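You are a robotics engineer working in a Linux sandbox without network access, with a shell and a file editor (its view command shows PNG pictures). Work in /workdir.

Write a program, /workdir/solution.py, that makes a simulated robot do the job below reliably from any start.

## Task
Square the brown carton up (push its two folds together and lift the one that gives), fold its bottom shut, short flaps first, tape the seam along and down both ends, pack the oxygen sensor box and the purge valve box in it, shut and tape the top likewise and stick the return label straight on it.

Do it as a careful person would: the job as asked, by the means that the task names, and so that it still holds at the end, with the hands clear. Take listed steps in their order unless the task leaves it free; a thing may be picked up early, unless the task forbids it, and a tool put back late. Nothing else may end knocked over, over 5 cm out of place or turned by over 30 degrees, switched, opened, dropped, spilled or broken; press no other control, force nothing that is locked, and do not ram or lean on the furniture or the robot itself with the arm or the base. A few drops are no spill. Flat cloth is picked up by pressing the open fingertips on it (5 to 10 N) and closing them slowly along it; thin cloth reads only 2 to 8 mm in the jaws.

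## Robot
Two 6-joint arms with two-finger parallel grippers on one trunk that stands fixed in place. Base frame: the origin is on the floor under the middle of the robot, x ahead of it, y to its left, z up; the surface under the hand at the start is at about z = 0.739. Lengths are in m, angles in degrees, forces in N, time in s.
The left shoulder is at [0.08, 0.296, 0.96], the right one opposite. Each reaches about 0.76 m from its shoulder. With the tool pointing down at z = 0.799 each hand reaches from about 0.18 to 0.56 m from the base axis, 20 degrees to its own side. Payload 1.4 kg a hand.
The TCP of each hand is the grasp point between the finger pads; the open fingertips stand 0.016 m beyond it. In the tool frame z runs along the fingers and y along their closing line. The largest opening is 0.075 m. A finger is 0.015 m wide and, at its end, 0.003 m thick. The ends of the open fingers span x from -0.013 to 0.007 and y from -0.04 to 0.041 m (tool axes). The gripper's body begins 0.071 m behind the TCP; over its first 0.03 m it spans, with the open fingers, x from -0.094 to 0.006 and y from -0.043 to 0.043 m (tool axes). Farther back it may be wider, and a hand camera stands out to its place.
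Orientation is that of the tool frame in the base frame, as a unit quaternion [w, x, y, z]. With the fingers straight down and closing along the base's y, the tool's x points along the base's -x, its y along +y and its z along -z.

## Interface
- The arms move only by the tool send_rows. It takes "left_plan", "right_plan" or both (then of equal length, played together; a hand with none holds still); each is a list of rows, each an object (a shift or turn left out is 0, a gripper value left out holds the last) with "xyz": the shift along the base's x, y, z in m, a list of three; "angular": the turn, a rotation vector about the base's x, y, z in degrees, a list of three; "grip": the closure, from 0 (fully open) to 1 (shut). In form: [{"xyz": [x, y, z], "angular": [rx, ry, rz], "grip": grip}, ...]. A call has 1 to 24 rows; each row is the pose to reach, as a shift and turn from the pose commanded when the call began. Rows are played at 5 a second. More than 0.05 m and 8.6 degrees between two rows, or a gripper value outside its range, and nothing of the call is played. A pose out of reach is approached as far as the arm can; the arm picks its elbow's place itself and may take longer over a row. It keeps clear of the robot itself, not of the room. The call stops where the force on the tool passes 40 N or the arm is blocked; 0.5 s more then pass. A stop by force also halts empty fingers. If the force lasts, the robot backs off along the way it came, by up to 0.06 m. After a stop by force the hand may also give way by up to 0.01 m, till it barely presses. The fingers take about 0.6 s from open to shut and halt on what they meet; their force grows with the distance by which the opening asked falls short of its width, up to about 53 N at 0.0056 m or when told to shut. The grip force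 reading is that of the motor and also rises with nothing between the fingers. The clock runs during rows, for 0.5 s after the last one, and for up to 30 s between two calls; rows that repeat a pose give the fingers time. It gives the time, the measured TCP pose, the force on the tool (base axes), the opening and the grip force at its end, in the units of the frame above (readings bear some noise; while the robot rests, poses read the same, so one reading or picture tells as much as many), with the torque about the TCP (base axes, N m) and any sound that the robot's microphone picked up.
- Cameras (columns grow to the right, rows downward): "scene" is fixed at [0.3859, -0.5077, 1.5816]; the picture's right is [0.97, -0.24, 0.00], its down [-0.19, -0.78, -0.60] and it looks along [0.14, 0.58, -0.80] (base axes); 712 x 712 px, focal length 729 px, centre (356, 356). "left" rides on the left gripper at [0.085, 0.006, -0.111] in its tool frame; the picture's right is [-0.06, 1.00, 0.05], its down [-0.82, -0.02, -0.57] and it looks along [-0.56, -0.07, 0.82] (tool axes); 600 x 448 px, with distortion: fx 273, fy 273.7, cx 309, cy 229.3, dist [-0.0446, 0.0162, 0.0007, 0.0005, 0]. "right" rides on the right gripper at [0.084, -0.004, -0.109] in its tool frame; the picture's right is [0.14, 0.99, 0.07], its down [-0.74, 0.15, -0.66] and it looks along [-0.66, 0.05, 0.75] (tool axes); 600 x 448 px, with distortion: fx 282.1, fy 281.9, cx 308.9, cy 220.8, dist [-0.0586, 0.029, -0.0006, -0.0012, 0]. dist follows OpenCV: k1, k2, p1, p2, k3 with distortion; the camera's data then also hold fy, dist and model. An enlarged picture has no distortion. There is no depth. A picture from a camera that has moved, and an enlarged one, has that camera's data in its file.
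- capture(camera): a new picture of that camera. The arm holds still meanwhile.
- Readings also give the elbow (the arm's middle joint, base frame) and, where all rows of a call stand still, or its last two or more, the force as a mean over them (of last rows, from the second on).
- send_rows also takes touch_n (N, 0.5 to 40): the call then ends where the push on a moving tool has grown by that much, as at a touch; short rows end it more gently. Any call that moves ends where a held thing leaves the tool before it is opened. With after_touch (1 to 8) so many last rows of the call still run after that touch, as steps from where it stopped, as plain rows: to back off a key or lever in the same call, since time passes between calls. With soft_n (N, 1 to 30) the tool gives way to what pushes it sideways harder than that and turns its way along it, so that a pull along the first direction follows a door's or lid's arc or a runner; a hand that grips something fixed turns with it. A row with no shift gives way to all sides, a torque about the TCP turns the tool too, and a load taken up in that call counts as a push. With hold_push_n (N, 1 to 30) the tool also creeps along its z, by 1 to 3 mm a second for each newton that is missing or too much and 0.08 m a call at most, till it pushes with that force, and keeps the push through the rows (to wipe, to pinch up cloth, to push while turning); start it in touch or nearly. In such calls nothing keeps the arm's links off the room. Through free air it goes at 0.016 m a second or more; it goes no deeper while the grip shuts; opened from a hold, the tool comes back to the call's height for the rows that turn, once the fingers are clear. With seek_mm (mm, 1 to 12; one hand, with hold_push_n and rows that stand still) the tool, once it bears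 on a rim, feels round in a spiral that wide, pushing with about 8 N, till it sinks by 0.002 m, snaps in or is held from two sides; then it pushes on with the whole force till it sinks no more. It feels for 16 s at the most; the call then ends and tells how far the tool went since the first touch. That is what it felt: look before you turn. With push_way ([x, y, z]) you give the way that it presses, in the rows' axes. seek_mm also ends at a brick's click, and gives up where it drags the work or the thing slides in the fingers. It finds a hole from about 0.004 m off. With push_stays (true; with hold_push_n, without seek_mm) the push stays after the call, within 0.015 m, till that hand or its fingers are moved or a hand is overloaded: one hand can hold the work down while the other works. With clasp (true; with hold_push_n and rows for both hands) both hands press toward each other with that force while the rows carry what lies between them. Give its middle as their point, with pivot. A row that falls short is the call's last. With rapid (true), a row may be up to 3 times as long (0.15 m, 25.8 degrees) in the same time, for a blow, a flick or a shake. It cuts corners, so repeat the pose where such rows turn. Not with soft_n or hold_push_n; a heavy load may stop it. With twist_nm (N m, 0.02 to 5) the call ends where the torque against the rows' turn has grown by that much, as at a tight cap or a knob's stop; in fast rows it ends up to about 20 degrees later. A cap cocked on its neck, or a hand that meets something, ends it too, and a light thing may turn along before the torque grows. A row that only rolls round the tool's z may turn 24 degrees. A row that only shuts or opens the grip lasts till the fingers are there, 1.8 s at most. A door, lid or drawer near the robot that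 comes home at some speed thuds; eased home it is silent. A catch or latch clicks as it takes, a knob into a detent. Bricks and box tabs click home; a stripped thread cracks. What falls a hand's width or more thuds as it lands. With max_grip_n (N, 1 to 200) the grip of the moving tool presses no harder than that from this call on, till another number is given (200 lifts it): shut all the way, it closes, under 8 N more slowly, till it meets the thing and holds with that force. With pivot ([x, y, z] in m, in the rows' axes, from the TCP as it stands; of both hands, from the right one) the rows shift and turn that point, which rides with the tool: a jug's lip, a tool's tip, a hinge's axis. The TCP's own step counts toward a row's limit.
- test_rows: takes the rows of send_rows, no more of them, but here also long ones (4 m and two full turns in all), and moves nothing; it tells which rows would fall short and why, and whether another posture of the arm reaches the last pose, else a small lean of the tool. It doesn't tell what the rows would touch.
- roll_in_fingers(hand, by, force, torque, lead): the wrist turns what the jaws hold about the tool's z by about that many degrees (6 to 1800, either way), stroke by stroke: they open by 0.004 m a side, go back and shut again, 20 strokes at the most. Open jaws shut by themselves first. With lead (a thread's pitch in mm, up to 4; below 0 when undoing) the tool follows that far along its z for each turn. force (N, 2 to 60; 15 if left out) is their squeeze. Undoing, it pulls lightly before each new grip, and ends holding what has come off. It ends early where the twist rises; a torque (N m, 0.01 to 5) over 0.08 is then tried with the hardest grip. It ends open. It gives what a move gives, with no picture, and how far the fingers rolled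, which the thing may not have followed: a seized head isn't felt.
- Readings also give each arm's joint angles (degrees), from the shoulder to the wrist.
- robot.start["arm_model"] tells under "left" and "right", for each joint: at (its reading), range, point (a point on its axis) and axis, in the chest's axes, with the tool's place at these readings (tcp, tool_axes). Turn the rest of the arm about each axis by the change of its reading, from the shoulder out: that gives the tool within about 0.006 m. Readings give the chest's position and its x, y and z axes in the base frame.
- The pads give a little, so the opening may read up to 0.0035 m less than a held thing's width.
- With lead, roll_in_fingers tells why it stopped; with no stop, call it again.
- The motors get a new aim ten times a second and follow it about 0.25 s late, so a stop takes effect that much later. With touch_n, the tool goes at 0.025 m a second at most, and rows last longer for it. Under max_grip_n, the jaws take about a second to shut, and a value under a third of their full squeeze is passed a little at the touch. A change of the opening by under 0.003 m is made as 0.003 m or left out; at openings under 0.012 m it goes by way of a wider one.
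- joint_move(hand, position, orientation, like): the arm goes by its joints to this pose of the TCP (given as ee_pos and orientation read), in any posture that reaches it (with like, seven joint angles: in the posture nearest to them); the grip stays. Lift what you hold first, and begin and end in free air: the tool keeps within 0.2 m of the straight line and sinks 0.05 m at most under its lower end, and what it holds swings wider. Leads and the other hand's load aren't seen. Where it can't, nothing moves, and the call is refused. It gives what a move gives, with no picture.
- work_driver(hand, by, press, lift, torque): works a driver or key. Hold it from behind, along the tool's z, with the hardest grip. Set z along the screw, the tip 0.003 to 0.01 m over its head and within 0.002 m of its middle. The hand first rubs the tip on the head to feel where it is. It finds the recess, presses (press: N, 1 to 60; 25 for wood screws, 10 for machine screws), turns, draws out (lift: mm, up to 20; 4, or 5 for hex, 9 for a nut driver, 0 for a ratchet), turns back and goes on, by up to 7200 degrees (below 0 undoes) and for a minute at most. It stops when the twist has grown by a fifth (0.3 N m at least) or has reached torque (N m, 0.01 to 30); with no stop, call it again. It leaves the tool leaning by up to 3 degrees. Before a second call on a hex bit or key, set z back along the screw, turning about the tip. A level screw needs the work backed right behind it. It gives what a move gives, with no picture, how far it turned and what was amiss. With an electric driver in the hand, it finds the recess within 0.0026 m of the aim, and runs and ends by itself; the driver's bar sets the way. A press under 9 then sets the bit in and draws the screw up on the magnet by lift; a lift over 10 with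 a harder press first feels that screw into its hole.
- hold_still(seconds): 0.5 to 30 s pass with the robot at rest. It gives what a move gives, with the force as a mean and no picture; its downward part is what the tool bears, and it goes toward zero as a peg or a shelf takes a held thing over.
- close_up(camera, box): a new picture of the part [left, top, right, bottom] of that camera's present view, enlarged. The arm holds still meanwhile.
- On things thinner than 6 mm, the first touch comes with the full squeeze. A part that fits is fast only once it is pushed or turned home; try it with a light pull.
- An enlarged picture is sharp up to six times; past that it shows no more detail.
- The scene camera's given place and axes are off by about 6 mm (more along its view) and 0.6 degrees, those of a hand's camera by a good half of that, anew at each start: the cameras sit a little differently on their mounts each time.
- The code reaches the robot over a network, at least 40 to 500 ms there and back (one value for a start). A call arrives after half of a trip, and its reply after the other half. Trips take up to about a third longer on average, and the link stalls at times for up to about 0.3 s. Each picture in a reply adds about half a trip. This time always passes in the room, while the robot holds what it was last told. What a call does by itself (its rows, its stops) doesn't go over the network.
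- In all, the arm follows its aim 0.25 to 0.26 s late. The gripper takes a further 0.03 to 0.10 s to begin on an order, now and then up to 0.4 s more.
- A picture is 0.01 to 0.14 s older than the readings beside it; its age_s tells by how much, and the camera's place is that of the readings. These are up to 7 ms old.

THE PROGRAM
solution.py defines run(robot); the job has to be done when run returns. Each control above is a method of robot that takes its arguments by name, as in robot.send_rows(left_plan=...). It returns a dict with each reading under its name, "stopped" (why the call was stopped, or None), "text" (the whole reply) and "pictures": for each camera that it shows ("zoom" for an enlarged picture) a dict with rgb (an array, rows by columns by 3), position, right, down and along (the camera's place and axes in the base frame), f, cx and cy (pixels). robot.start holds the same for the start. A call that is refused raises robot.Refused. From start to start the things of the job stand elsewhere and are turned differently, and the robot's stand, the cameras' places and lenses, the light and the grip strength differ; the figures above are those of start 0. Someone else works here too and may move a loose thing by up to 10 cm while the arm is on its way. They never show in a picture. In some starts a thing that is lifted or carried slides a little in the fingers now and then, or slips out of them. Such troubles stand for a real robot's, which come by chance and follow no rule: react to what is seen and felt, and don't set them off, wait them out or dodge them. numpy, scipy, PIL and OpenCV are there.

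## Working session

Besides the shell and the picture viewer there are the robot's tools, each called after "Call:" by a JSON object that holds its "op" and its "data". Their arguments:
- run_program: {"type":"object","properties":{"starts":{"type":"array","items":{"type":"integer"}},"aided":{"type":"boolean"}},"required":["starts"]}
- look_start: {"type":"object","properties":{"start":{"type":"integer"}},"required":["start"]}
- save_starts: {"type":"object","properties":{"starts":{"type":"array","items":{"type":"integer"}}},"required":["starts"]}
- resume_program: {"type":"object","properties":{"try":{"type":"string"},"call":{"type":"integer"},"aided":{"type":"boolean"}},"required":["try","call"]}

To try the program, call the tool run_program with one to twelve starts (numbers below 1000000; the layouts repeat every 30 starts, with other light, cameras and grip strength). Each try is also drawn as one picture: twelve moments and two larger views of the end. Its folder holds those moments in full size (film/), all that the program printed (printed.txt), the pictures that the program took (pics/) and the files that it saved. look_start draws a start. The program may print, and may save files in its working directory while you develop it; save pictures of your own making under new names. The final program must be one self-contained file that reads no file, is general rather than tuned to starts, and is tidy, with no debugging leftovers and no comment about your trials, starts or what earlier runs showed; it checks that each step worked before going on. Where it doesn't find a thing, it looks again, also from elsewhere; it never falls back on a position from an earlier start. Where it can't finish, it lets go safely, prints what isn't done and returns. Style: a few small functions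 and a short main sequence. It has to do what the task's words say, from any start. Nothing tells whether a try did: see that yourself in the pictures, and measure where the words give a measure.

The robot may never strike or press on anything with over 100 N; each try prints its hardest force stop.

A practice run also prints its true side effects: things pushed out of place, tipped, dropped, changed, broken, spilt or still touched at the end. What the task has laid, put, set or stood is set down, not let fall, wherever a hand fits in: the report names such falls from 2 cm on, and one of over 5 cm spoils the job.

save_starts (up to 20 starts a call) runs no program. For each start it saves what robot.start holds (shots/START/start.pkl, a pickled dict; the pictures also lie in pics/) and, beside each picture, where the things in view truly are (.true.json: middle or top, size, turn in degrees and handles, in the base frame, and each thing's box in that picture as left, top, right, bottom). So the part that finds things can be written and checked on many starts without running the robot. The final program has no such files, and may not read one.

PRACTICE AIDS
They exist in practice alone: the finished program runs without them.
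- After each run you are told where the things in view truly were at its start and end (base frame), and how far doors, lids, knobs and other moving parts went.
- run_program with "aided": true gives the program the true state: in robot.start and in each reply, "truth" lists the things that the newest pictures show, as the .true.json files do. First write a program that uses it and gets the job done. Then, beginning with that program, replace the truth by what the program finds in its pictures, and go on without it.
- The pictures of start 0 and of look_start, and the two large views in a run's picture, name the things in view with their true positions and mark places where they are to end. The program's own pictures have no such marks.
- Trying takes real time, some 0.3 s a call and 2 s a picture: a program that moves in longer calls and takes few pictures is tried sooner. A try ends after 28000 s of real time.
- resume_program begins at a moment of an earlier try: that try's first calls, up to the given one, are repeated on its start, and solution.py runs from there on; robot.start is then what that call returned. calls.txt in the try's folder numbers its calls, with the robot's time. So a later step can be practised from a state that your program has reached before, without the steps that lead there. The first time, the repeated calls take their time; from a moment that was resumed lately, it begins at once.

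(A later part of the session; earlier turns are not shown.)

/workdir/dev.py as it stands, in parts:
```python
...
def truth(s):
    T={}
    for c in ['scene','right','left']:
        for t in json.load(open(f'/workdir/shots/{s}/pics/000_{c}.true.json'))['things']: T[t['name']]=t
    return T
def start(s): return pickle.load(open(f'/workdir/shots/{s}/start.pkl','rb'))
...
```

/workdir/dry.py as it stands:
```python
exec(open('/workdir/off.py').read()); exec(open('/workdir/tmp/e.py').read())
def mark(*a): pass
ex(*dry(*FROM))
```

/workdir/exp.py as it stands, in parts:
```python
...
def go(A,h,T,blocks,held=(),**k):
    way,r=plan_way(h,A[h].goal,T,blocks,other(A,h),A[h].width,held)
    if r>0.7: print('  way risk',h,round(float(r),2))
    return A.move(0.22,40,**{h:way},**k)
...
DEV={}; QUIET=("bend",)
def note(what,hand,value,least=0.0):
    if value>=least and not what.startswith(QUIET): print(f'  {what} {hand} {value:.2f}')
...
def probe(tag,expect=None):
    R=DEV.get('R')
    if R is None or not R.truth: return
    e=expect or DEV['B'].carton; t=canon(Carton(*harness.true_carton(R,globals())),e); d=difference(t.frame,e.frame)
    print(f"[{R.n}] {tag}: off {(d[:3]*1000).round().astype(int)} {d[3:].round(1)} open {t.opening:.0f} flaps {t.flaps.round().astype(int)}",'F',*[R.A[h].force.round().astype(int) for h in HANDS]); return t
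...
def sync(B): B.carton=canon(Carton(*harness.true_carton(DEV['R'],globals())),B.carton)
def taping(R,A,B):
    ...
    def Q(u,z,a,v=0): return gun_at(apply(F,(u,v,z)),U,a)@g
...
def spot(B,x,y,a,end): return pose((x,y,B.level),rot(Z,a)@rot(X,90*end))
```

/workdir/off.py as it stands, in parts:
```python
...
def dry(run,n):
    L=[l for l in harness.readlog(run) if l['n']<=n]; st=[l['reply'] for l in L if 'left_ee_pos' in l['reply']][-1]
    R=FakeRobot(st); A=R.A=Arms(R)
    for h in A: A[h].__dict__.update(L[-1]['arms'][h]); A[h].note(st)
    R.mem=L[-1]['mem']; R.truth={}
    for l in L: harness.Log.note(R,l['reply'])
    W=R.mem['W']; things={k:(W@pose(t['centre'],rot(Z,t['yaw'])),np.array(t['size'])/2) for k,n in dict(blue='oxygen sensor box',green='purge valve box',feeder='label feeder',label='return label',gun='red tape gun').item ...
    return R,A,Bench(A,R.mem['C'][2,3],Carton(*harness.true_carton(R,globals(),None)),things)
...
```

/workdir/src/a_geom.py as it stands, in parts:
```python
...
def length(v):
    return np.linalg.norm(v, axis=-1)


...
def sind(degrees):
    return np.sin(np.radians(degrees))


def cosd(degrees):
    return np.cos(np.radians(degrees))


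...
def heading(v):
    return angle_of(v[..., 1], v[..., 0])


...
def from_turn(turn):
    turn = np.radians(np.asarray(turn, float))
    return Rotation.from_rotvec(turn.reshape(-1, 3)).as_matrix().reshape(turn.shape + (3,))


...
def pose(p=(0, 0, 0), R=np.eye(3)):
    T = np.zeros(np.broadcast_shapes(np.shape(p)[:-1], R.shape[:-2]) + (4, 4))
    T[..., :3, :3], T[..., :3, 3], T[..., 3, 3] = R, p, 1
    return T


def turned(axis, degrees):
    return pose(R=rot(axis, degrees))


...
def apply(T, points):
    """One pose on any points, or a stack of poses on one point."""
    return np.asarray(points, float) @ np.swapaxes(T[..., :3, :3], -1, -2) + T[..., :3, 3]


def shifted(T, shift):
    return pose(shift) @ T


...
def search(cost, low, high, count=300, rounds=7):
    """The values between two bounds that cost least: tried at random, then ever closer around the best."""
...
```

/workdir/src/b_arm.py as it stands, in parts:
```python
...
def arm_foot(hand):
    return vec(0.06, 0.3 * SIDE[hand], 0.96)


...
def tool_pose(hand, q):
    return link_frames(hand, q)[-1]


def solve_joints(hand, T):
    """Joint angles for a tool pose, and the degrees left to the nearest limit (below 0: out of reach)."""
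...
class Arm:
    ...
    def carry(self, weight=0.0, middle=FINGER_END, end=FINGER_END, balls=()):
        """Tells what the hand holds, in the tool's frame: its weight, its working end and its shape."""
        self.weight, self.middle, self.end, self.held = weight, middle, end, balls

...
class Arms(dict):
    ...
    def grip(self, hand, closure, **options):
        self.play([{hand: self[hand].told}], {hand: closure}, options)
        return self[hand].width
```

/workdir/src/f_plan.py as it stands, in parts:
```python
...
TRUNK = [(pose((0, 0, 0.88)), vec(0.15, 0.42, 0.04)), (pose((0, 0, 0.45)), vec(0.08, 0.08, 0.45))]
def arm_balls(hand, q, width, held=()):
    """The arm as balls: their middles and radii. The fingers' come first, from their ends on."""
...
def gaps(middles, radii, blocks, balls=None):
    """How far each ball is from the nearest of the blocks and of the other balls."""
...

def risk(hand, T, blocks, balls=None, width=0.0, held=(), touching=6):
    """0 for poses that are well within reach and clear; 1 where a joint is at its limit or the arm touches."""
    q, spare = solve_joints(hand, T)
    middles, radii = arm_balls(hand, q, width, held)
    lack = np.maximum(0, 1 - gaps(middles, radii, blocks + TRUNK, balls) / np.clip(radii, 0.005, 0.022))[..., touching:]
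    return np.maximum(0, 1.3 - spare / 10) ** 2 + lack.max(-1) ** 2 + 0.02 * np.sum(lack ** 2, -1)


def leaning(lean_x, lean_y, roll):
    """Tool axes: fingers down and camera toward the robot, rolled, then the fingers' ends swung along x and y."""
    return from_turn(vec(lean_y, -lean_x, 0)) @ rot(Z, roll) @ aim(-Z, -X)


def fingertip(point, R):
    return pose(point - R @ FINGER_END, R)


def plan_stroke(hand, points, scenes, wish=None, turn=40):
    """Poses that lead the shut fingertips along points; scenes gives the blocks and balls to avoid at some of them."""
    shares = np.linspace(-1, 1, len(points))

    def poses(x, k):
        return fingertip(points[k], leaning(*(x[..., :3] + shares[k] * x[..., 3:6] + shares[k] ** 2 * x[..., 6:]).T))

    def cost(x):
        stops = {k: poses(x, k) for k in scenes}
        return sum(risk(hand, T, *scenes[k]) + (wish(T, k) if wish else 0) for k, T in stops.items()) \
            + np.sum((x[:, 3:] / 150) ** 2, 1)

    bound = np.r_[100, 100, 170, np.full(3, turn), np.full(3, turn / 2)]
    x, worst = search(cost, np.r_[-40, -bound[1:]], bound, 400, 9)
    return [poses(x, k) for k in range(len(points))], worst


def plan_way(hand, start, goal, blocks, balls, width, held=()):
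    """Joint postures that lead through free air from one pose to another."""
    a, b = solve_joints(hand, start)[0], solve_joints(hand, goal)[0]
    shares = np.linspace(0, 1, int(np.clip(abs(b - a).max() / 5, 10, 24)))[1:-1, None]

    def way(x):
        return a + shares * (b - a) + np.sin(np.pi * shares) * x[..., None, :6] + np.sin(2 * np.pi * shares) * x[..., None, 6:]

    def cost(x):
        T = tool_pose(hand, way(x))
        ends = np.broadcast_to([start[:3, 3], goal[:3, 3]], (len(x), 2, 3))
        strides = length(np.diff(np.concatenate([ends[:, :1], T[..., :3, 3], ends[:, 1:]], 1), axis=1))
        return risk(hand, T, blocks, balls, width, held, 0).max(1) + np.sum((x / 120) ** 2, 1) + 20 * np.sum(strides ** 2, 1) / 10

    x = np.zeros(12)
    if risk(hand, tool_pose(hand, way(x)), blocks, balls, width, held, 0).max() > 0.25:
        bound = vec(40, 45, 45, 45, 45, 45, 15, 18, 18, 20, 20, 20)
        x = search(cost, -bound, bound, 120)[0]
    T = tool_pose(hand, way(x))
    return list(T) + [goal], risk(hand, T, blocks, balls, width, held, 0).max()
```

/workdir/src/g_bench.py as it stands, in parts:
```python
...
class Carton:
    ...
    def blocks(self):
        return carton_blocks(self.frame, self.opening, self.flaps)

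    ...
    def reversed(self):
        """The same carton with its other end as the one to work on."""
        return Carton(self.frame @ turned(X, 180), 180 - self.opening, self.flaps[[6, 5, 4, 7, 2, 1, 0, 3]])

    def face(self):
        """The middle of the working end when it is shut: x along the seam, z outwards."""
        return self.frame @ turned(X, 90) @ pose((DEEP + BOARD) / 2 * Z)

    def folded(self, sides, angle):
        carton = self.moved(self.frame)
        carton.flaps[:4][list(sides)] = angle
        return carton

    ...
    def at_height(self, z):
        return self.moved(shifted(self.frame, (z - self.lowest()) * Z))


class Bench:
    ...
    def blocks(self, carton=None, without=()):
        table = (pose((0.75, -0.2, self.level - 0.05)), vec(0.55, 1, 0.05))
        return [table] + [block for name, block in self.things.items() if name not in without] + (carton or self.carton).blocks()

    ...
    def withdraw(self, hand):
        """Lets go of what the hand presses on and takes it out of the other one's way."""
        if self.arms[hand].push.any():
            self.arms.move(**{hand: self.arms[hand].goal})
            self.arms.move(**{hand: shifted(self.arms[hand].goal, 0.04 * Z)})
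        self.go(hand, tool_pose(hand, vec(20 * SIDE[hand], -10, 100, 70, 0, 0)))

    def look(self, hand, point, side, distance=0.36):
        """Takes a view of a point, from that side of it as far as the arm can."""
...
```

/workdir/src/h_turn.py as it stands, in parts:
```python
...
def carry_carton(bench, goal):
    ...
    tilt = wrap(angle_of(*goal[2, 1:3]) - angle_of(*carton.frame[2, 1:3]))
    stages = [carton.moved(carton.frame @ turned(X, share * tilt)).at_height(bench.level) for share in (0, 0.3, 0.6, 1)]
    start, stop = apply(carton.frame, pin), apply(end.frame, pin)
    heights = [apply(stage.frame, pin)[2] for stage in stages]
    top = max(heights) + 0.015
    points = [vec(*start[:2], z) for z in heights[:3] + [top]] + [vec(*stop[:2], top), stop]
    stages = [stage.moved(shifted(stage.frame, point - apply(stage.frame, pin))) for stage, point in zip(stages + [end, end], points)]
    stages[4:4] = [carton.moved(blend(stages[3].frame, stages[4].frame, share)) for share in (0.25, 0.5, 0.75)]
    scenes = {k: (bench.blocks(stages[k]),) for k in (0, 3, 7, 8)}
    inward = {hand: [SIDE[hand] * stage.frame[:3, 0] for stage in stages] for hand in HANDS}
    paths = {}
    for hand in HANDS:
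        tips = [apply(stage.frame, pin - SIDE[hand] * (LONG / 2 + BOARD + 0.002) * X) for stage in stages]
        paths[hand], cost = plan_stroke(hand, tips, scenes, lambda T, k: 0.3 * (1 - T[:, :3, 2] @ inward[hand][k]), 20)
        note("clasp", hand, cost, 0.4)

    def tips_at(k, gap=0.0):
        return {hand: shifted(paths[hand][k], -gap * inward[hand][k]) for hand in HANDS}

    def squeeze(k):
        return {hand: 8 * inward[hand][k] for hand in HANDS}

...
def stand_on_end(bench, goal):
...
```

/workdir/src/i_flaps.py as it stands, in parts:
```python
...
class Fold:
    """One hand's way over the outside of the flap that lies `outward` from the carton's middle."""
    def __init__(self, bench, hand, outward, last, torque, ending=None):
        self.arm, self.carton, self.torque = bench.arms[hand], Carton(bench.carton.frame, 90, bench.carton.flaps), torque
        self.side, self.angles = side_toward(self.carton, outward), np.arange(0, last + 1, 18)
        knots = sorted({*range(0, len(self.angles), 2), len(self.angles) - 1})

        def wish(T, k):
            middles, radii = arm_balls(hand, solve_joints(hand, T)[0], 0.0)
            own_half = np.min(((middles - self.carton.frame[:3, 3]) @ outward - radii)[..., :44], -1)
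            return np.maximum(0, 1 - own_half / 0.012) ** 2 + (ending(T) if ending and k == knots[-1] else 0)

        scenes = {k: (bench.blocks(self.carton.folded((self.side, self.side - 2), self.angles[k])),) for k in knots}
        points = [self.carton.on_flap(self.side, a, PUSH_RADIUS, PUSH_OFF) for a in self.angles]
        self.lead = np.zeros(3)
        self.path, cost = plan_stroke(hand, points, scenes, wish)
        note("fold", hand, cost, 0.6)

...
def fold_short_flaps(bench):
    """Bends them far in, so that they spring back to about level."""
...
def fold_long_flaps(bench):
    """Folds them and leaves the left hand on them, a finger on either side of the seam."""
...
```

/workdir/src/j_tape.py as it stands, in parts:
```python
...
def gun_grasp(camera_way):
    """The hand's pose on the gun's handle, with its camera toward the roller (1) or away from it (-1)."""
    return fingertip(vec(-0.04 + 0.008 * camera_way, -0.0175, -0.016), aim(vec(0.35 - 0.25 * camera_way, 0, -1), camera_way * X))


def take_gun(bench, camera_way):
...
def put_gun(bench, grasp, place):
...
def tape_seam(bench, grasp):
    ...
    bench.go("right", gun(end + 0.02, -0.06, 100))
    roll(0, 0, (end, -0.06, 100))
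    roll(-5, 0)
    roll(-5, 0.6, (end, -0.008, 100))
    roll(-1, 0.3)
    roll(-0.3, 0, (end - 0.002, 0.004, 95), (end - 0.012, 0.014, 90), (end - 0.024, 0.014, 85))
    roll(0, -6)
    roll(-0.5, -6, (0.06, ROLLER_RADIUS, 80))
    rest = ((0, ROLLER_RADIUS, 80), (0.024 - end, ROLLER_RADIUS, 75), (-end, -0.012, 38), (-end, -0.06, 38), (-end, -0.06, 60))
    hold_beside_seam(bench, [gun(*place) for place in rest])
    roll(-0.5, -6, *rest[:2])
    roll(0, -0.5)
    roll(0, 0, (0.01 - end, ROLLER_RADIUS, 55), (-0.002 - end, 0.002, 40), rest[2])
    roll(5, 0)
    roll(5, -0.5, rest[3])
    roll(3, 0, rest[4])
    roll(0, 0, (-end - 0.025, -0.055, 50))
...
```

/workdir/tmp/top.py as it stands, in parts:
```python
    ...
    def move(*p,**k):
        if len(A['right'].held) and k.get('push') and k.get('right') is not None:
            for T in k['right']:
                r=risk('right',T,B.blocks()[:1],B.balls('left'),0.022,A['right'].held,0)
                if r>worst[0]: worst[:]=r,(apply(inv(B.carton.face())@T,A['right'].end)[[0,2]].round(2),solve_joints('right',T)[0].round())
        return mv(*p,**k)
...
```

```bash
cd /workdir && cat >> off.py <<'E'
def why(hand,T,blocks,balls=None,width=0.0,held=(),touching=6):
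    q,spare=solve_joints(hand,T); m,r=arm_balls(hand,q,width,held)
    names=['fing']*24+['body']*9+['wrist']*3+['brack']*4+['cam']+['l3']*3+['fore']*4+['elbow']+['upper']*2+['held']*len(held)
    o=[]
    for tag,bl,ba in (('table',blocks[:1],None),('things',blocks[1:],None),('trunk',TRUNK,None),('arm',[],balls)):
        g=gaps(m,r,bl,ba); k=touching+np.argmin((g/np.clip(r,0.005,0.022))[touching:])
        if g[k]<0.6*np.clip(r[k],0.005,0.022): o.append('%s-%s %.0f'%(names[k],tag,1000*g[k]))
    return '%s spare %.0f %s'%(q.round().astype(int),spare,' '.join(o))
E
cat > tmp/t2.py <<'E'
exec(open('/workdir/off.py').read())
R,A,B=dry('065_start0',266); B.things={}
x,y,a=eval(sys.argv[1])
B.carton=Carton(pose((x,y,0.9),rot(Z,a)@rot(X,-90)),90,[0]*4+[90]*4).at_height(B.level)
F0=Fold.__init__
def init(s,*p):
    F0(s,*p)
    for k in range(0,len(s.angles),2 if len(s.angles)<7 else 3): print('    ',s.angles[k],why(s.arm.hand,s.path[k],B.blocks(s.carton.folded((s.side,s.side-2),s.angles[k]))))
Fold.__init__=init
fold_short_flaps(B); fold_long_flaps(B); print(why('left',A['left'].goal,B.blocks()))
B.gun=R.mem['gun']; g=take_gun(B,1); F,U,Q,rep=taping(R,A,B); e=.1355
for p in ((e+.02,-.06,100),(e,-.06,100),(e,-.06,90),(0,.012,80),(-e+.024,.012,75),(-e,-.012,38),(-e,-.06,38),(-e,-.05,42),(-e,-.06,60)): print(p,why('right',Q(*p),B.blocks(),None,.022,A['right'].held[:10],0))
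E
python3 tmp/t2.py ".44,-.1,-55" | grep -v way
```

```text
  fold left 2.19
     0 [-41   5 127   0   7  -4] spare 48 
     54 [-46  19 112   4  -1   4] spare 63 
     108 [-46  34  99  13   0   9] spare 67 
     162 [-43  44  89  31   7  11] spare 52 fing-things -4
  fold right 3.52
     0 [ -8  45  77  50 -67 -34] spare 21 
     54 [  7  29  93  36 -33 -17] spare 52 
     108 [ 17  36  90  38 -13 -26] spare 50 brack-things 2
     162 [ 16  49  77  49 -10 -61] spare 37 fing-things -3
  brace [ 0.25  -0.304] right 0.06
pinch 0.0
  fold left 0.05
     0 [-23  51  62  30  46 -10] spare 22 
     36 [-29  45  71  26  38  -5] spare 31 
     72 [-33  45  77  20  36  -1] spare 38 
  fold right 0.01
     0 [ 35 -20 160 -20  23  27] spare 15 
     36 [ 33  -5 160 -41  21  39] spare 15 
     72 [ 27   9 157 -53   9  49] spare 18 
  brace [-0.767  0.22 ] left 0.59
pinch 0.0
[-45  37  94   5   7   7] spare 59 
gun width 0.0
(0.1555, -0.06, 100) [-12  26 123 -51 -48   4] spare 37 
(0.1355, -0.06, 100) [-10  24 126 -53 -46   4] spare 35 held-things 11
(0.1355, -0.06, 90) [ -5  18 133 -54 -40  -5] spare 34 held-things 5
(0, 0.012, 80) [ 25 -10 143 -37  -9 -11] spare 32 
(-0.11150000000000002, 0.012, 75) [ 53  -7 141 -38  19 -13] spare 34 
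(-0.1355, -0.012, 38) [ 78  24 130 -59  47 -48] spare 29 held-things 13
(-0.1355, -0.06, 38) [ 78  34 131 -70  47 -48] spare 18 held-things 1 l3-trunk -7
(-0.1355, -0.05, 42) [ 77  28 133 -66  46 -44] spare 22 held-things -2
(-0.1355, -0.06, 60) [ 68  16 142 -62  35 -27] spare 26 held-things -15
```

```bash
cd /workdir && python3 - <<'E'
s=open('src/f_plan.py').read()
a=s.index("def plan_stroke("); b=s.index("def plan_way(")
s=s[:a]+'''def smoothest(options, costs, turn):
    """One of the orientations for each step, so that their costs and the turns between them add up to the least."""
    total, routes = costs[0], np.arange(len(costs[0]))[:, None]
    for before, now, cost in zip(options, options[1:], costs[1:]):
        sums = total + (3 - now.reshape(-1, 9) @ before.reshape(-1, 9).T) / np.radians(turn) ** 2
        total, routes = cost + sums.min(1), np.c_[routes[sums.argmin(1)], np.arange(len(cost))]
    return [option[k] for option, k in zip(options, routes[total.argmin()])], total.min()


def plan_stroke(hand, points, scenes, wish, turn=60):
    """Poses that lead the shut fingertips along points, clear of the blocks and balls that `scenes` has for each."""
    dice = np.random.default_rng(0)
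    options = [leaning(*dice.uniform((-40, -90, -170), (100, 90, 170), (1500, 3)).T)] * len(points)
    for scatter in (16, 10, 6, 3, 0):
        stops = [fingertip(point, option) for point, option in zip(points, options)]
        costs = [risk(hand, T, *scene) + wish(T, k) for k, (T, scene) in enumerate(zip(stops, scenes))]
        best, cost = smoothest(options, costs, turn)
        nudges = from_turn(np.r_[np.zeros((1, 3)), dice.normal(size=(200, 3)) * scatter])
        options = [nudges @ R for R in best]
    return [fingertip(point, R) for point, R in zip(points, best)], cost


'''+s[b:]
open('src/f_plan.py','w').write(s)
s=open('src/i_flaps.py').read()
s=s.replace('''        knots = sorted({*range(0, len(self.angles), 2), len(self.angles) - 1})
''','').replace("ending and k == knots[-1]","ending and self.angles[k] == last")
s=s.replace("scenes = {k: (bench.blocks(self.carton.folded((self.side, self.side - 2), self.angles[k])),) for k in knots}","scenes = [(bench.blocks(self.carton.folded((self.side, self.side - 2), a)),) for a in self.angles]")
open('src/i_flaps.py','w').write(s)
s=open('src/h_turn.py').read()
s=s.replace("scenes = {k: (bench.blocks(stages[k]),) for k in (0, 3, 7, 8)}","scenes = [(bench.blocks(stage),) for stage in stages]").replace("0.3 * (1 - T[:, :3, 2] @ inward[hand][k]), 20)","0.15 * (1 - T[:, :3, 2] @ inward[hand][k]), 25)")
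open('src/h_turn.py','w').write(s)
E
sed -i 's/^B.carton=\(.*\)$/B.carton=\1; P=pose((x,y,B.level+.007),rot(Z,a)); B.things=dict(green=(P@pose(.022*Z),vec(.045,.026,.022)),blue=(P@pose(.063*Z),vec(.022,.063,.019)))/' tmp/t2.py; time python3 tmp/t2.py ".44,-.1,-55" | grep -v way | head -22;  python3 tmp/t2.py ".42,-.04,-65" | grep -v way
```

```text
  fold left 2.19
     0 [-42  16 104  30   7  11] spare 58 
     54 [-44  29  91  30   7  10] spare 55 
     108 [-44  37  92  22   7  11] spare 57 
     162 [-43  44  88  31   8  11] spare 52 fing-things -4
  fold right 0.27
     0 [   6   41   63   75  -29 -105] spare 13 
     54 [  11   37   75   67  -30 -101] spare 17 
     108 [  13   44   77   63  -31 -105] spare 13 
     162 [  18   43   88   45   -8 -106] spare 12 
  brace [ 0.696 -0.515] right 0.54
pinch 0.0
  fold left 0.04
     0 [-26  52  56  39  41  10] spare 16 
     36 [-30  46  69  29  39   5] spare 28 
     72 [-33  45  78  19  37   2] spare 38 
  fold right -0.00
     0 [  6 -12 154 -13 -27  51] spare 21 
     36 [ 10  -2 148 -19 -24  54] spare 27 
     72 [ 13  10 146 -29 -22  55] spare 29 
  brace [-0.767  0.22 ] left 0.59
pinch 0.0
  fold left 1.73
     0 [-30  11 109  37  20  30] spare 51 
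     54 [-35  22 100  34  18  25] spare 54 
     108 [-36  30 102  24  17  24] spare 64 
     162 [-36  37 100  31  12  27] spare 57 fing-things -2
  fold right 0.21
     0 [  12   37   71   73  -30 -102] spare 15 
     54 [ 19  34  80  62 -30 -94] spare 24 
     108 [ 22  38  88  50 -29 -91] spare 27 
     162 [ 27  39  96  37  -6 -88] spare 30 
  brace [ 0.734 -0.877] right 0.57
pinch 0.0
  fold left 0.05
     0 [-21  53  52  54  48  26] spare 13 
     36 [-24  45  68  43  47  22] spare 27 
     72 [-27  42  81  31  46  19] spare 42 
  fold right -0.00
     0 [ 40 -17 158 -16  16  83] spare 17 
     36 [ 38  -5 152 -22  14  81] spare 23 
     72 [ 36   8 149 -32  13  80] spare 26 
  brace [-0.615  0.987] left 0.38
pinch 0.0
[-38  28 108   2  19  20] spare 67 
gun width 0.0
(0.1555, -0.06, 100) [ -3  14 142 -60 -29   7] spare 28 
(0.1355, -0.06, 100) [  0  13 144 -61 -25   7] spare 27 held-things 11
(0.1355, -0.06, 90) [  8   8 147 -59 -17  -2] spare 28 held-things 5
(0, 0.012, 80) [ 43  -5 138 -38  19  -8] spare 37 
(-0.11150000000000002, 0.012, 75) [ 64   9 124 -36  40 -10] spare 48 
(-0.1355, -0.012, 38) [ 79  42  98 -43  59 -46] spare 29 held-things 13
(-0.1355, -0.06, 38) [ 79  48  99 -51  59 -46] spare 29 held-things 1 l3-trunk -5
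(-0.1355, -0.05, 42) [ 79  44 102 -49  58 -42] spare 30 held-things -2
(-0.1355, -0.06, 60) [ 73  31 116 -50  51 -24] spare 37 held-things -15
real	0m3.176s
user	0m5.424s
sys	0m0.356s
```

```bash
cd /workdir && sed -i 's/@ outward - radii)\[..., :44\], -1)$/@ outward - radii)[..., :44], -1) + 0.012 * (hand == "left")/' src/i_flaps.py && grep -n "own_half =" src/i_flaps.py && sed -i 's/^fold_short_flaps(B); fold_long/FF=[]\nF1=Fold.__init__\ndef init2(s,*p): F1(s,*p); FF.append(s)\nFold.__init__=init2\nfold_short_flaps(B); print("between",[round(1000*gaps(*B.balls("left",FF[0].place(a)),[],B.balls("right",FF[1].place(a))).min()) for a in (90,130,150,162)]); fold_long/' tmp/t2.py && python3 tmp/t2.py ".44,-.1,-55" | grep -v way | head -13;  python3 tmp/t2.py ".42,-.04,-65" | grep -v way | head -13
```

```text
21:            own_half = np.min(((middles - self.carton.frame[:3, 3]) @ outward - radii)[..., :44], -1) + 0.012 * (hand == "left")
  fold left 1.37
     0 [-44  18 101  34   2  10] spare 54 
     54 [-45  31  87  35   1   9] spare 50 
     108 [-46  38  89  25   1   8] spare 53 
     162 [-46  44  87  33  -2   9] spare 50 fing-things -1
  fold right 0.27
     0 [   6   41   63   75  -29 -105] spare 13 
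     54 [  11   37   75   67  -30 -101] spare 17 
     108 [  13   44   77   63  -31 -105] spare 13 
     162 [  18   43   88   45   -8 -106] spare 12 
  brace [ 0.891 -0.864] right 0.87
pinch 0.0
between [21, 26, 32, 36]
  fold left 1.01
     0 [-31  14 104  43  18  30] spare 45 
     54 [-35  25  94  40  17  26] spare 48 
     108 [-36  33  97  30  17  25] spare 58 
     162 [-36  40  94  37  13  28] spare 51 fing-things 2
  fold right 0.21
     0 [  12   37   71   73  -30 -102] spare 15 
     54 [ 19  34  80  62 -30 -94] spare 24 
     108 [ 22  38  88  50 -29 -91] spare 27 
     162 [ 27  39  96  37  -6 -88] spare 30 
  brace [ 0.783 -1.   ] right 0.64
pinch 0.0
between [21, 24, 28, 29]
```

```bash
cd /workdir && sed -i 's/ + 0.012 \* (hand == "left")$/ + 0.002 * k * (hand == "left")/' src/i_flaps.py && sed -i 's/(-end, -0.012, 38), (-end, -0.06, 38), (-end, -0.06, 60)/(-end, -0.012, 35), (-end, -0.054, 40), (-end, -0.056, 58)/' src/j_tape.py && export OMP_NUM_THREADS=1; (python3 tmp/top.py "[(x,y,a,1) for x,y in ((.37,-.09),(.40,-.06)) for a in (-60,-70,-80)]" > tmp/o1 & python3 tmp/top.py "[(x,y,a,1) for x,y in ((.42,-.04),(.45,-.0)) for a in (-60,-70,-80)]" > tmp/o2; wait); cat tmp/o1 tmp/o2 | sed 's/array//g'
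```

```text
0.37 -0.09 -60 1 foldl 1.0 bracr 0.8 tape 5.4 (([-0.14, -0.05]), ([ 87.,  34., 125., -61.,  61., -44.]))
0.37 -0.09 -70 1 foldl 0.8 bracr 0.6 bracl 0.4 tape 0.4 (([-0.14, -0.05]), ([ 82.,  41., 110., -52.,  66., -42.]))
0.37 -0.09 -80 1 foldl 0.6 bracr 0.6 bracl 0.5 besil 3.3 tape 4.5 (([-0.14,  0.  ]), ([ 78.,  41.,  92., -31.,  72., -39.]))
0.4 -0.06 -60 1 foldl 0.9 bracr 0.7 tape 0.5 (([-0.14, -0.05]), ([ 83.,  39., 116., -58.,  57., -44.]))
0.4 -0.06 -70 1 foldl 0.7 bracr 0.6 bracl 0.4 besil 0.6 tape 0.9 (([-0.14,  0.  ]), ([ 79.,  39.,  97., -38.,  64., -43.]))
0.4 -0.06 -80 1 foldl 0.4 bracr 0.7 bracl 0.7 besil 3.5 tape 10.9 (([-0.13,  0.01]), ([ 72.,  32.,  96., -27.,  65., -25.]))
0.42 -0.04 -60 1 foldl 0.9 bracr 0.7 tape 0.5 (([-0.14, -0.05]), ([ 80.,  42., 109., -55.,  55., -45.]))
0.42 -0.04 -70 1 foldl 0.6 bracr 0.6 bracl 0.5 besil 2.1 tape 1.9 (([-0.14, -0.05]), ([ 77.,  50.,  92., -44.,  62., -43.]))
0.42 -0.04 -80 1 foldl 0.4 bracr 0.7 bracl 0.8 besil 3.0 tape 8.4 (([-0.13,  0.01]), ([ 71.,  38.,  87., -24.,  64., -26.]))
0.45 -0.0 -60 1 foldl 0.7 bracr 0.7 bracl 0.4 besil 0.4 tape 0.5 (([-0.14, -0.05]), ([ 78.,  49.,  95., -48.,  52., -45.]))
0.45 -0.0 -70 1 foldl 0.5 bracr 0.6 bracl 0.6 besil 3.4 tape 10.3 (([-0.13,  0.01]), ([ 71.,  38.,  87., -27.,  54., -29.]))
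0.45 -0.0 -80 1 bracr 0.7 bracl 1.0 besil 2.9 tape 9.1 (([-0.13,  0.01]), ([ 69.,  49.,  68., -17.,  62., -26.]))
```

```bash
cd /workdir && cat > src/k_pack.py <<'E'


# -------------------------------------------------------------------- packing

def box_balls(half, grasp):
    r = half[2] / 2
    middles = [(x, y * (half[1] - r), z * r) for x in np.linspace(r - half[0], half[0] - r, 5) for y in (-1, 1) for z in (-1, 1)]
    return np.c_[apply(inv(grasp), middles), np.full(len(middles), r)]


def plan_box_grasp(bench, name, place):
    """A grasp of a box that suits both where it is and where it is to go: cost, grasp and the hand's two poses."""
    frame, half = bench.things[name]
    blocks = bench.blocks(without=[name])

    def poses(x):
        offset, tilt, lean, first, second = x.T
        grasp = fingertip(vec(offset * (half[0] - 0.02), 0, half[2] - 0.022), rot(Y, tilt) @ aim(-Z, X))
        return grasp, frame @ turned(Z, 180 * (first > 0)) @ turned(X, lean) @ grasp, place @ turned(Z, 180 * (second > 0)) @ grasp

    def cost(x):
        return sum(risk("left", shifted(T, up * Z), blocks, None, 2 * half[1] + spare, (), 0)
                   for T, spare in zip(poses(x)[1:], (0.02, 0.008)) for up in (0, 0.03)) + (x[:, 2] / 12) ** 2 + 0.2 * x[:, 0] ** 2

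    x, worst = search(cost, (-1, -35, -18, -1, -1), (1, 35, 18, 1, 1), 200)
    note("box grasp %s" % x.round(1), name, worst)
    return worst, *poses(x)


def plan_rise(bench, hand, T, height, width, held=()):
    """Poses that lift the hand out of a narrow place, leaning as the arm's reach asks."""
    blocks, shares = bench.blocks(), np.linspace(0, 1, 7)

    def poses(x):
        return [fingertip(apply(T, FINGER_END) + vec(s * x[..., 0], s * x[..., 1], 0.025 + s * (height - 0.025)),
                          from_turn(s * x[..., 2:]) @ T[:3, :3]) for s in shares]

    def cost(x):
        return sum(risk(hand, stop, blocks, None, width, held, 0) for stop in poses(x)[1:]) + 0.3 * np.sum((x / bound) ** 2, 1)

    bound = vec(0.08, 0.08, 45, 45, 45)
    x, worst = search(cost, -bound, bound, 120, 6)
    note("rise %s" % x.round(2), hand, worst)
    return poses(x)


def move_box(bench, name, place, height):
    """Takes a box and sets it down at a place, coming from that height over it."""
    arms, half = bench.arms, bench.things[name][1]
    _, grasp, pick, put = plan_box_grasp(bench, name, place)
    bench.go("left", shifted(pick, 0.045 * Z), 0)
    arms.move(0.08, left=pick)
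    print("box width", arms.grip("left", 1, max_grip_n=14), half)
    arms["left"].carry(1.2, inv(grasp)[:3, 3], balls=box_balls(half, grasp))
    del bench.things[name]
    arms.move(0.08, left=shifted(pick, 0.04 * Z))
    rise = plan_rise(bench, "left", put, height, 2 * half[1] + 0.008, arms["left"].held)
    bench.go("left", rise[-1])
    probe("over")
    arms.move(0.09, 25, left=rise[-2::-1])
    arms.move(0.04, left=put)
    probe("down")
    arms["left"].carry()
    arms.grip("left", 1 - (2 * half[1] + 0.008) / 0.075, max_grip_n=200)
    arms.move(0.12, left=rise)
    bench.things[name] = (place, half)


def pack(bench):
    """Stacks the boxes crosswise in the middle, where the short flaps can swing past them."""
    floor = bench.carton.face() @ pose((1.5 * BOARD - DEEP - BOARD / 2) * Z)
    for name in ("green", "blue"):
        thickness = 2 * bench.things[name][1][2]
        move_box(bench, name, floor @ pose(thickness / 2 * Z), bench.level + DEEP + FLAP + 0.025 - floor[2, 3])
        floor = floor @ pose(thickness * Z, rot(Z, 90))
E
cat >> exp.py <<'E'
NAMES=dict(blue='oxygen sensor box',green='purge valve box',feeder='label feeder',label='return label',gun='red tape gun')
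def true_thing(k):
    R=DEV['R']; t=R.truth[NAMES[k]]; return R.mem['W']@pose(t['centre'],rot(Z,t['yaw'])),np.array(t['size'])/2
E
cat > tmp/e.py <<'E'
def ex(R,A,B):
    real='R' in DEV; B.gun=R.mem['gun']; B.things['gun']=(B.gun,vec(0.154, 0.063, 0.029))
    B.carton=B.carton.reversed()
    B.withdraw('right')
    stand_on_end(B,spot(B,0.405,-0.05,-63,-1))
    if real: sync(B); mark(R,'stood')
    pack(B)
    if real:
        B.look('left',B.carton.frame[:3,3],Z,0.33); probe('packed')
        for k in ('green','blue'): T=inv(B.carton.face())@true_thing(k)[0]; print(k,T[:3,3],heading(T[:3,0]),R.truth[NAMES[k]].get('tilt'))
        mark(R,'packed')
FROM=('064_start0',250)
E
python3 dry.py
```

```text
  way right 0.01
  pinch [-33.5   0.3   0. ] left 0.13
  pinch [29.7 -0.5 -0. ] right 11.91
  way left 0.00
  box grasp [-1.  11.2 -0.   0.3  0.1] green 1.48
  way left 0.00
box width 0.0 [0.043 0.025 0.021]
  rise [  0.02  -0.03   0.57 -30.12 -12.29] left 0.71
  way left 0.00
  box grasp [ 1.  -2.3  5.2  0.  -0.3] blue 0.70
  way left 0.00
box width 0.0 [0.061 0.021 0.018]
  rise [ 0.    0.01 -9.58 -7.08  4.62] left 0.03
  way left 0.00
```

```bash
cd /workdir && cat > tmp/t3.py <<'E'
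exec(open('/workdir/off.py').read())
R,A,B=dry('065_start0',266); th=dict(B.things)
for r,b,d in ((.49,-46,18),(.475,-46,18),(.46,-46,18),(.475,-46,24)):
  B.things=dict(th)
  x,y,_=arm_foot('left')+r*vec(cosd(b),sind(b),0); a=b-d; print(r,x,y,a)
  B.carton=Carton(pose((x,y,0.9),rot(Z,a)@rot(X,-90)),90,[0]*4+[90]*4).at_height(B.level)
  floor = B.carton.face() @ pose((BOARD - DEEP) * Z)
  for name in ("green", "blue"):
    half=B.things[name][1]; t=2*half[2]; place=floor @ pose(t / 2 * Z)
    _,g,pick,put=plan_box_grasp(B,name,place); bl=B.blocks(without=[name])
    for T in (pick,put,shifted(put,0.03*Z)): print('     ',why('left',T,bl,None,2*half[1]+.008,(),0))
    B.things[name]=(place,half); floor = floor @ pose(t * Z, rot(Z, 90))
E
python3 tmp/t3.py
```

```text
0.49 0.4003826015249086 -0.05247650216593902 -64
  box grasp [-1.  11.  -0.1  0.6  0.3] green 1.04
      [-12  26 123  20  -2 -11] spare 52 
      [-47  65  50  55   3  17] spare 12 cam-things 9
      [-47  63  46  60   3  17] spare 9 cam-things 9
  box grasp [ 1.  -1.9  4.9  0.4  0.6] blue 0.65
      [  5  41 100  36   5 -51] spare 52 
      [-45  59  55  67   2 -71] spare 16 
      [-45  57  51  73   2 -71] spare 12 
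0.475 0.38996272596802367 -0.04168640516085925 -64
  box grasp [-1.  10.9  0.3  0.7  0.8] green 0.86
      [-12  26 123  20  -2 -11] spare 52 
      [-47  60  59  50   3  17] spare 19 l3-things 10
      [-47  58  56  55   3  17] spare 16 cam-things 10
  box grasp [ 1.  -1.9  5.2  0.6  0.7] blue 0.65
      [  5  41 100  36   5 -51] spare 52 
      [-45  54  63  63   2 -71] spare 23 
      [-45  52  60  69   2 -71] spare 19 
0.46 0.3795428504111387 -0.03089630815577954 -64
  box grasp [-1.  10.9 -0.   0.9  0.6] green 0.86
      [-12  27 123  20  -2 -11] spare 52 
      [-47  56  67  46   3  17] spare 26 l3-things 10
      [-47  54  64  51   3  17] spare 24 cam-things 10
  box grasp [ 1.  -2.   5.3  0.6  0.6] blue 0.65
      [  5  41 101  35   5 -51] spare 53 
      [-45  50  71  60   2 -71] spare 28 
      [-45  48  67  65   2 -71] spare 23 
0.475 0.38996272596802367 -0.04168640516085925 -70
  box grasp [-1.  10.7  0.1  1.   0.5] green 0.83
      [-12  27 123  20  -2 -11] spare 52 
      [-48  60  59  51   4  22] spare 19 l3-things 10
      [-48  58  56  56   4  22] spare 16 cam-things 10
  box grasp [ 1.  -2.   5.1  0.8  1. ] blue 0.65
      [  5  41 100  36   5 -51] spare 52 
      [-45  54  63  64   2 -65] spare 22 
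      [-45  53  59  69   2 -65] spare 19 
```

```bash
cd /workdir && sed -i 's/0.405,-0.05,-63/0.40,-0.04,-63/' tmp/e.py && sed -i 's/pose((1.5 \* BOARD - DEEP - BOARD \/ 2) \* Z)/pose((BOARD - DEEP) * Z)/' src/k_pack.py
```

```text
(no output)
```

Call:
{"op": "resume_program", "data": {"try": "064_start0", "call": 250, "aided": true}}

```text
start 0: the program ran to its end; ended at 479 s after 44 calls; force stops 0; side effects: none; picture: runs/066_start0/film.png
truly, at the start (base frame, m): brown carton middle [0.465, -0.003, 0.741], turned -92.0 degrees; oxygen sensor box middle [0.473, 0.309, 0.757], turned 55.0 degrees; brown carton inside top [0.42, -0.001, 0.827], turned -92.0 degrees; purge valve box middle [0.351, 0.18, 0.76], turned -25.0 degrees; return label middle [0.58, 0.249, 0.814], turned -88.0 degrees; brown carton front bottom flap middle [0.371, 0.001, 0.741], turned to 0.0 degrees (shut 90.0, open 0.0); brown carton left bottom flap middle [0.376, 0.036, 0.748], turned to 0.0 degrees (shut 90.0, open 0.0); brown carton back bottom flap middle [0.364, -0.168, 0.751], turned to 0.0 degrees (shut 90.0, open 0.0); brown carton right bottom flap middle [0.366, -0.204, 0.744], turned to -0.0 degrees (shut 90.0, open 0.0); brown carton left wall middle [0.466, 0.033, 0.748], turned to 2.0 degrees (shut 90.0, open 0.0); brown carton back wall middle [0.458, -0.172, 0.751], turned to 178.0 degrees (shut 90.0, open 0.0); brown carton right wall middle [0.456, -0.208, 0.744], turned to 2.0 degrees (shut 90.0, open 0.0); brown carton left top flap middle [0.556, 0.029, 0.748], turned to 0.0 degrees (shut 90.0, open 0.0); brown carton front top flap middle [0.558, -0.006, 0.741], turned to 0.0 degrees (shut 90.0, open 0.0); brown carton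 back top flap middle [0.551, -0.176, 0.751], turned to 0.0 degrees (shut 90.0, open 0.0); label feeder middle [0.606, 0.25, 0.776], turned -88.0 degrees
truly, at the end (base frame, m): brown carton middle [0.475, -0.015, 0.791], turned -62.0 degrees; oxygen sensor box middle [0.4, -0.05, 0.807], turned 26.0 degrees; brown carton inside top [0.399, -0.056, 0.747], turned -62.0 degrees; purge valve box middle [0.4, -0.05, 0.768], turned -65.0 degrees; return label middle [0.58, 0.249, 0.814], turned -88.0 degrees; brown carton back top flap middle [0.32, -0.092, 0.885], turned to 1.0 degrees (shut 90.0, open 0.0); brown carton left top flap middle [0.34, 0.052, 0.881], turned to 2.8 degrees (shut 90.0, open 0.0); brown carton front top flap middle [0.475, -0.015, 0.885], turned to 0.3 degrees (shut 90.0, open 0.0); brown carton right top flap middle [0.455, -0.161, 0.881], turned to 0.0 degrees (shut 90.0, open 0.0); brown carton back wall middle [0.32, -0.092, 0.791], turned to 87.9 degrees (shut 90.0, open 0.0); brown carton left wall middle [0.339, 0.053, 0.791], turned to 92.1 degrees (shut 90.0, open 0.0); brown carton right wall middle [0.455, -0.161, 0.791], turned to 92.1 degrees (shut 90.0, open 0.0); brown carton back bottom flap middle [0.357, -0.072, 0.741], turned to 90.2 degrees (shut 90.0, open 0.0); brown carton left bottom flap middle [0.358, 0.015, 0.745], turned to 89.9 degrees (shut 90.0, open 0.0); brown carton front bottom flap middle [0.437, -0.036, 0.741], turned to 90.2 degrees (shut 90.0, open 0.0); brown carton right bottom flap middle [0.436, -0.122, 0.745], turned to 89.9 degrees (shut 90.0, open 0.0)
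truly, parts that move: brown carton front bottom flap turns from 90 (shut) to 0 (open) degrees: 0 at the start, 0 to 90.2 on the way, 90.2 at the end; brown carton left bottom flap turns from 90 (shut) to 0 (open) degrees: 0 at the start, 0 to 90 on the way, 89.9 at the end; brown carton back bottom flap turns from 90 (shut) to 0 (open) degrees: 0 at the start, 0 to 90.2 on the way, 90.2 at the end; brown carton right bottom flap turns from 90 (shut) to 0 (open) degrees: -0 at the start, -0 to 90 on the way, 89.9 at the end; brown carton left wall turns from 90 (shut) to 0 (open) degrees: 2 at the start, 2 to 92.1 on the way, 92.1 at the end; brown carton back wall turns from 90 (shut) to 0 (open) degrees: 178 at the start, 87.9 to 178 on the way, 87.9 at the end; brown carton right wall turns from 90 (shut) to 0 (open) degrees: 2 at the start, 2 to 92.1 on the way, 92.1 at the end; brown carton left top flap turns from 90 (shut) to 0 (open) degrees: 0 at the start, 0 to 2.8 on the way, 2.8 at the end
  pinch [-37.7   0.4  -0. ] left 0.30
  pinch [30.4 -0.4 -0. ] right 11.86
[255] ready: off [0 0 0] [0. 0. 0.] open 88 flaps [ 1  0  1  3 90 90 90 90] F [0 0 2] [ 1 -1  1]
[257] scooped: off [-6  0  3] [-0.1  3.6 -1.2] open 88 flaps [ 1  0  0  3 90 90 90 90] F [-1  0 -3] [ 1 -1  1]
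[259] pinched: off [-34   2  13] [ 0.1 19.6 -0.5] open 88 flaps [ 1  0  1  3 90 90 90 90] F [ 1  0 -2] [ 2 -2  2]
[261] turn: off [-77 -32  61] [ 15.2 -28.6  -1. ] open 88 flaps [ 1  0 -1  3 90 90 90 90] F [-1  1 -3] [1 0 1]
[265] stood: off [-3 -1  0] [0.  0.1 0.3] open 88 flaps [ 1  0 -1  3 90 90 90 90] F [ 4 -1  1] [2 0 1]
MARK stood 267
  box grasp [-1.  10.3 -1.1  0.   0.5] green 1.09
box width 0.0504 [0.043 0.025 0.021]
  rise [  0.02  -0.03   0.3  -29.4   -9.75] left 0.52
[273] over: off [-3 -5  0] [-0.1 -0.   2.3] open 88 flaps [ 1  0  0  3 90 90 90 90] F [-4  5 -4] [1 0 1]
[276] down: off [-3 -5  0] [-0.1 -0.   2.3] open 88 flaps [ 1  0  0  3 90 90 90 90] F [1 0 0] [ 2 -2  0]
  box grasp [ 1.  -2.5  5.4  0.6  0.6] blue 0.67
box width 0.0438 [0.061 0.021 0.018]
  rise [ 0.01 -0.   -9.49 -9.15  1.41] left 0.03
[285] over: off [-3 -5  0] [-0.1 -0.   2.2] open 88 flaps [ 1  0  0  3 90 90 90 90] F [-4  5 -4] [ 0 -1  1]
[288] down: off [-3 -5  0] [-0.1 -0.   2.2] open 88 flaps [ 1  0  0  3 90 90 90 90] F [ 2 -2  3] [1 0 1]
[293] packed: off [-3 -5  0] [-0.1 -0.   2.2] open 88 flaps [ 1  0  0  3 90 90 90 90] F [ 3 -5  3] [ 2 -1  2]
green [ 0.001 -0.001 -0.075] -1.2261862497897076 0
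blue [ 0.001 -0.001 -0.036] 89.77384233088382 0
MARK packed 294
```

```bash
cd /workdir && python3 - <<'E'
s=open('src/f_plan.py').read()
s=s.replace("held=(), touching=6):","held=(), touching=6, margin=0.0):").replace("1 - gaps(middles, radii, blocks + TRUNK, balls) / np.clip","1 - (gaps(middles, radii, blocks + TRUNK, balls) - margin) / np.clip")
a=s.index("def plan_way(")
s=s[:a]+'''def plan_way(hand, start, goal, blocks, balls, width, held=()):
    """Poses that lead through free air from one pose to another, and the risk of that."""
    a, b = solve_joints(hand, start)[0], solve_joints(hand, goal)[0]
    even = np.linspace(0, 1, int(np.clip(abs(b - a).max() / 4, 10, 26)))[1:-1, None]
    shares = even - 0.08 * np.sin(2 * np.pi * even)

    def way(x):
        return tool_pose(hand, a + shares * (b - a) + np.sin(np.pi * even) * x[..., None, :6] + np.sin(2 * np.pi * even) * x[..., None, 6:])

    def risks(T, margin=0.015):
        return risk(hand, T, blocks, balls, width, held, 0, margin * np.sin(np.pi * even)).max(-1)

    def cost(x):
        T = way(x)
        ends = np.broadcast_to([start[:3, 3], goal[:3, 3]], (len(x), 2, 3))
        strides = length(np.diff(np.concatenate([ends[:, :1], T[..., :3, 3], ends[:, 1:]], 1), axis=1))
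        return risks(T) + np.sum((x / 120) ** 2, 1) + 4 * np.sum(strides ** 2, 1)

    T = way(np.zeros(12))
    if risks(T) > 0.25:
        bound = vec(40, 45, 45, 45, 45, 45, 15, 18, 18, 20, 20, 20)
        T = way(search(cost, -bound, bound, 100, 8)[0])
    return list(T) + [goal], risks(T, 0)
'''
open('src/f_plan.py','w').write(s)
E
cat > tmp/e.py <<'E'
def ex(R,A,B):
    real='R' in DEV; B.gun=R.mem['gun']; B.things['gun']=(B.gun,vec(0.154, 0.063, 0.029))
    B.carton=B.carton.reversed()
    if real:
        def hook(name,r):
            if r.get('stopped') and 'left the' in r['stopped']: R.capture(camera='scene'); print(R.fresh.get('red tape gun')); raise SystemExit
        R.hook=hook
    fold_short_flaps(B)
    if real: sync(B); mark(R,'short')
    fold_long_flaps(B)
    if real: sync(B); mark(R,'long')
    tape_seam(B,take_gun(B,1))
    put_gun(B,gun_grasp(1),B.gun)
    if real: probe('parked'); sync(B); mark(R,'parked')
FROM=('066_start0',294)
E
time python3 dry.py
```

```text
  fold left 0.96
  fold right 0.21
  brace [ 0.904 -0.883] right 0.93
  way left 0.00
  way right 0.00
pinch 0.0
  way right 0.00
  fold left 0.01
  fold right 0.00
  brace [-0.483  0.344] left 0.23
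  way right 0.00
  way left 0.00
pinch 0.0
  way left 0.00
  way right 0.00
gun width 0.0
  way right 0.00
  beside [ -0.085   0.065  -0.794 -37.992 -45.482] left 0.07
  way left 0.00
  way left 0.00
  way right 0.00
real	0m4.929s
user	0m8.662s
sys	0m0.620s
```

Call:
{"op": "resume_program", "data": {"try": "066_start0", "call": 294, "aided": true}}

```text
start 0: the program crashed; ended at 571 s after 76 calls; force stops 0; side effects: ship carton back top is still touched; ship carton front top is still touched; picture: runs/067_start0/film.png
truly, at the start (base frame, m): brown carton middle [0.465, -0.003, 0.741], turned -92.0 degrees; oxygen sensor box middle [0.473, 0.309, 0.757], turned 55.0 degrees; brown carton inside top [0.42, -0.001, 0.827], turned -92.0 degrees; purge valve box middle [0.351, 0.18, 0.76], turned -25.0 degrees; return label middle [0.58, 0.249, 0.814], turned -88.0 degrees; brown carton front bottom flap middle [0.371, 0.001, 0.741], turned to 0.0 degrees (shut 90.0, open 0.0); brown carton left bottom flap middle [0.376, 0.036, 0.748], turned to 0.0 degrees (shut 90.0, open 0.0); brown carton back bottom flap middle [0.364, -0.168, 0.751], turned to 0.0 degrees (shut 90.0, open 0.0); brown carton right bottom flap middle [0.366, -0.204, 0.744], turned to -0.0 degrees (shut 90.0, open 0.0); brown carton left wall middle [0.466, 0.033, 0.748], turned to 2.0 degrees (shut 90.0, open 0.0); brown carton back wall middle [0.458, -0.172, 0.751], turned to 178.0 degrees (shut 90.0, open 0.0); brown carton right wall middle [0.456, -0.208, 0.744], turned to 2.0 degrees (shut 90.0, open 0.0); brown carton left top flap middle [0.556, 0.029, 0.748], turned to 0.0 degrees (shut 90.0, open 0.0); brown carton front top flap middle [0.558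, -0.006, 0.741], turned to 0.0 degrees (shut 90.0, open 0.0); brown carton back top flap middle [0.551, -0.176, 0.751], turned to 0.0 degrees (shut 90.0, open 0.0); label feeder middle [0.606, 0.25, 0.776], turned -88.0 degrees
truly, at the end (base frame, m): brown carton middle [0.472, 0.01, 0.792], turned -55.0 degrees; oxygen sensor box middle [0.402, -0.034, 0.807], turned 30.0 degrees; return label middle [0.58, 0.249, 0.814], turned -88.0 degrees; brown carton back top flap middle [0.339, -0.078, 0.883], turned to 19.5 degrees (shut 90.0, open 0.0); brown carton front top flap middle [0.469, 0.008, 0.885], turned to 5.2 degrees (shut 90.0, open 0.0); brown carton back wall middle [0.327, -0.087, 0.792], turned to 89.3 degrees (shut 90.0, open 0.0); brown carton right top flap middle [0.445, -0.103, 0.836], turned to 93.3 degrees (shut 90.0, open 0.0); brown carton left top flap middle [0.354, 0.026, 0.843], turned to 84.5 degrees (shut 90.0, open 0.0); brown carton back bottom flap middle [0.363, -0.062, 0.741], turned to 90.0 degrees (shut 90.0, open 0.0); brown carton right wall middle [0.469, -0.139, 0.791], turned to 90.7 degrees (shut 90.0, open 0.0); brown carton left wall middle [0.33, 0.062, 0.792], turned to 90.7 degrees (shut 90.0, open 0.0); brown carton left bottom flap middle [0.354, 0.026, 0.745], turned to 89.7 degrees (shut 90.0, open 0.0); label feeder middle [0.606, 0.25, 0.776], turned -88.0 degrees; leaflet middle [0.837, -0.071, 0.872], turned -88.0 degrees; red tape gun middle [0.453, -0.483, 0.768], turned 65.0 degrees
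truly, parts that move: brown carton front bottom flap turns from 90 (shut) to 0 (open) degrees: 0 at the start, 0 to 90.2 on the way, 90 at the end; brown carton left bottom flap turns from 90 (shut) to 0 (open) degrees: 0 at the start, 0 to 90 on the way, 89.7 at the end; brown carton back bottom flap turns from 90 (shut) to 0 (open) degrees: 0 at the start, 0 to 90.2 on the way, 90 at the end; brown carton right bottom flap turns from 90 (shut) to 0 (open) degrees: -0 at the start, -0 to 89.9 on the way, 89.8 at the end; brown carton left wall turns from 90 (shut) to 0 (open) degrees: 2 at the start, 2 to 92.1 on the way, 90.7 at the end; brown carton back wall turns from 90 (shut) to 0 (open) degrees: 178 at the start, 87.9 to 178 on the way, 89.3 at the end; brown carton right wall turns from 90 (shut) to 0 (open) degrees: 2 at the start, 2 to 92.1 on the way, 90.7 at the end; brown carton left top flap turns from 90 (shut) to 0 (open) degrees: 0 at the start, 0 to 152.2 on the way, 84.5 at the end
  fold left 0.96
  brace [ 0.902 -0.41 ] right 0.93
pinch 0.0027
[301] braced: off [-4  0  0] [ 0.1 -0.1  2.2] open 88 flaps [ 1 31  0  3 90 90 90 90] F [-1  1  0] [2 0 4]
[316] first: off [-5 -3  0] [-0.  -0.   3.4] open 88 flaps [ 1 30  0 70 90 90 90 90] F [ 1 -2  6] [4 2 2]
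[334] second: off [-9  8  0] [0.1 0.  5.5] open 88 flaps [ 1 74  0 62 90 90 90 90] F [-2  1  8] [2 0 6]
[348] bent: off [-8  7  0] [ 0.1 -0.   5.5] open 88 flaps [  1 172   0 152  90  90  90  90] F [-2  1  2] [-4  2  1]
[350] short: off [-8  7  0] [-0.  -0.1  5.5] open 88 flaps [ 1 93  0 83 90 90 90 90] F [ 2 -2  0] [ 2  1 -2]
MARK short 352
pinch 0.0027
[358] braced: off [0 1 1] [-0.4 -0.2 -0.2] open 88 flaps [ 1 93  0 83 90 90 90 90] F [ 1 -2  2] [2 0 0]
Traceback (most recent call last):
  File "solution.py", line 4, in run
    ex(*resume(robot,*FROM))
    ~~^^^^^^^^^^^^^^^^^^^^^^
  File "<string>", line 10, in ex
  File "/workdir/src/i_flaps.py", line 124, in fold_long_flaps
    fold_braced(bench, right, left, 90, PUSH_RADIUS, 2, 0)
    ~~~~~~~~~~~^^^^^^^^^^^^^^^^^^^^^^^^^^^^^^^^^^^^^^^^^^^
  File "/workdir/src/i_flaps.py", line 89, in fold_braced
    bend(arms, [first], 0, target, radius, down=2)
    ~~~~^^^^^^^^^^^^^^^^^^^^^^^^^^^^^^^^^^^^^^^^^^
  File "/workdir/src/i_flaps.py", line 57, in bend
    raise Failed("a flap did not fold")
<run_path>.Failed: a flap did not fold
```

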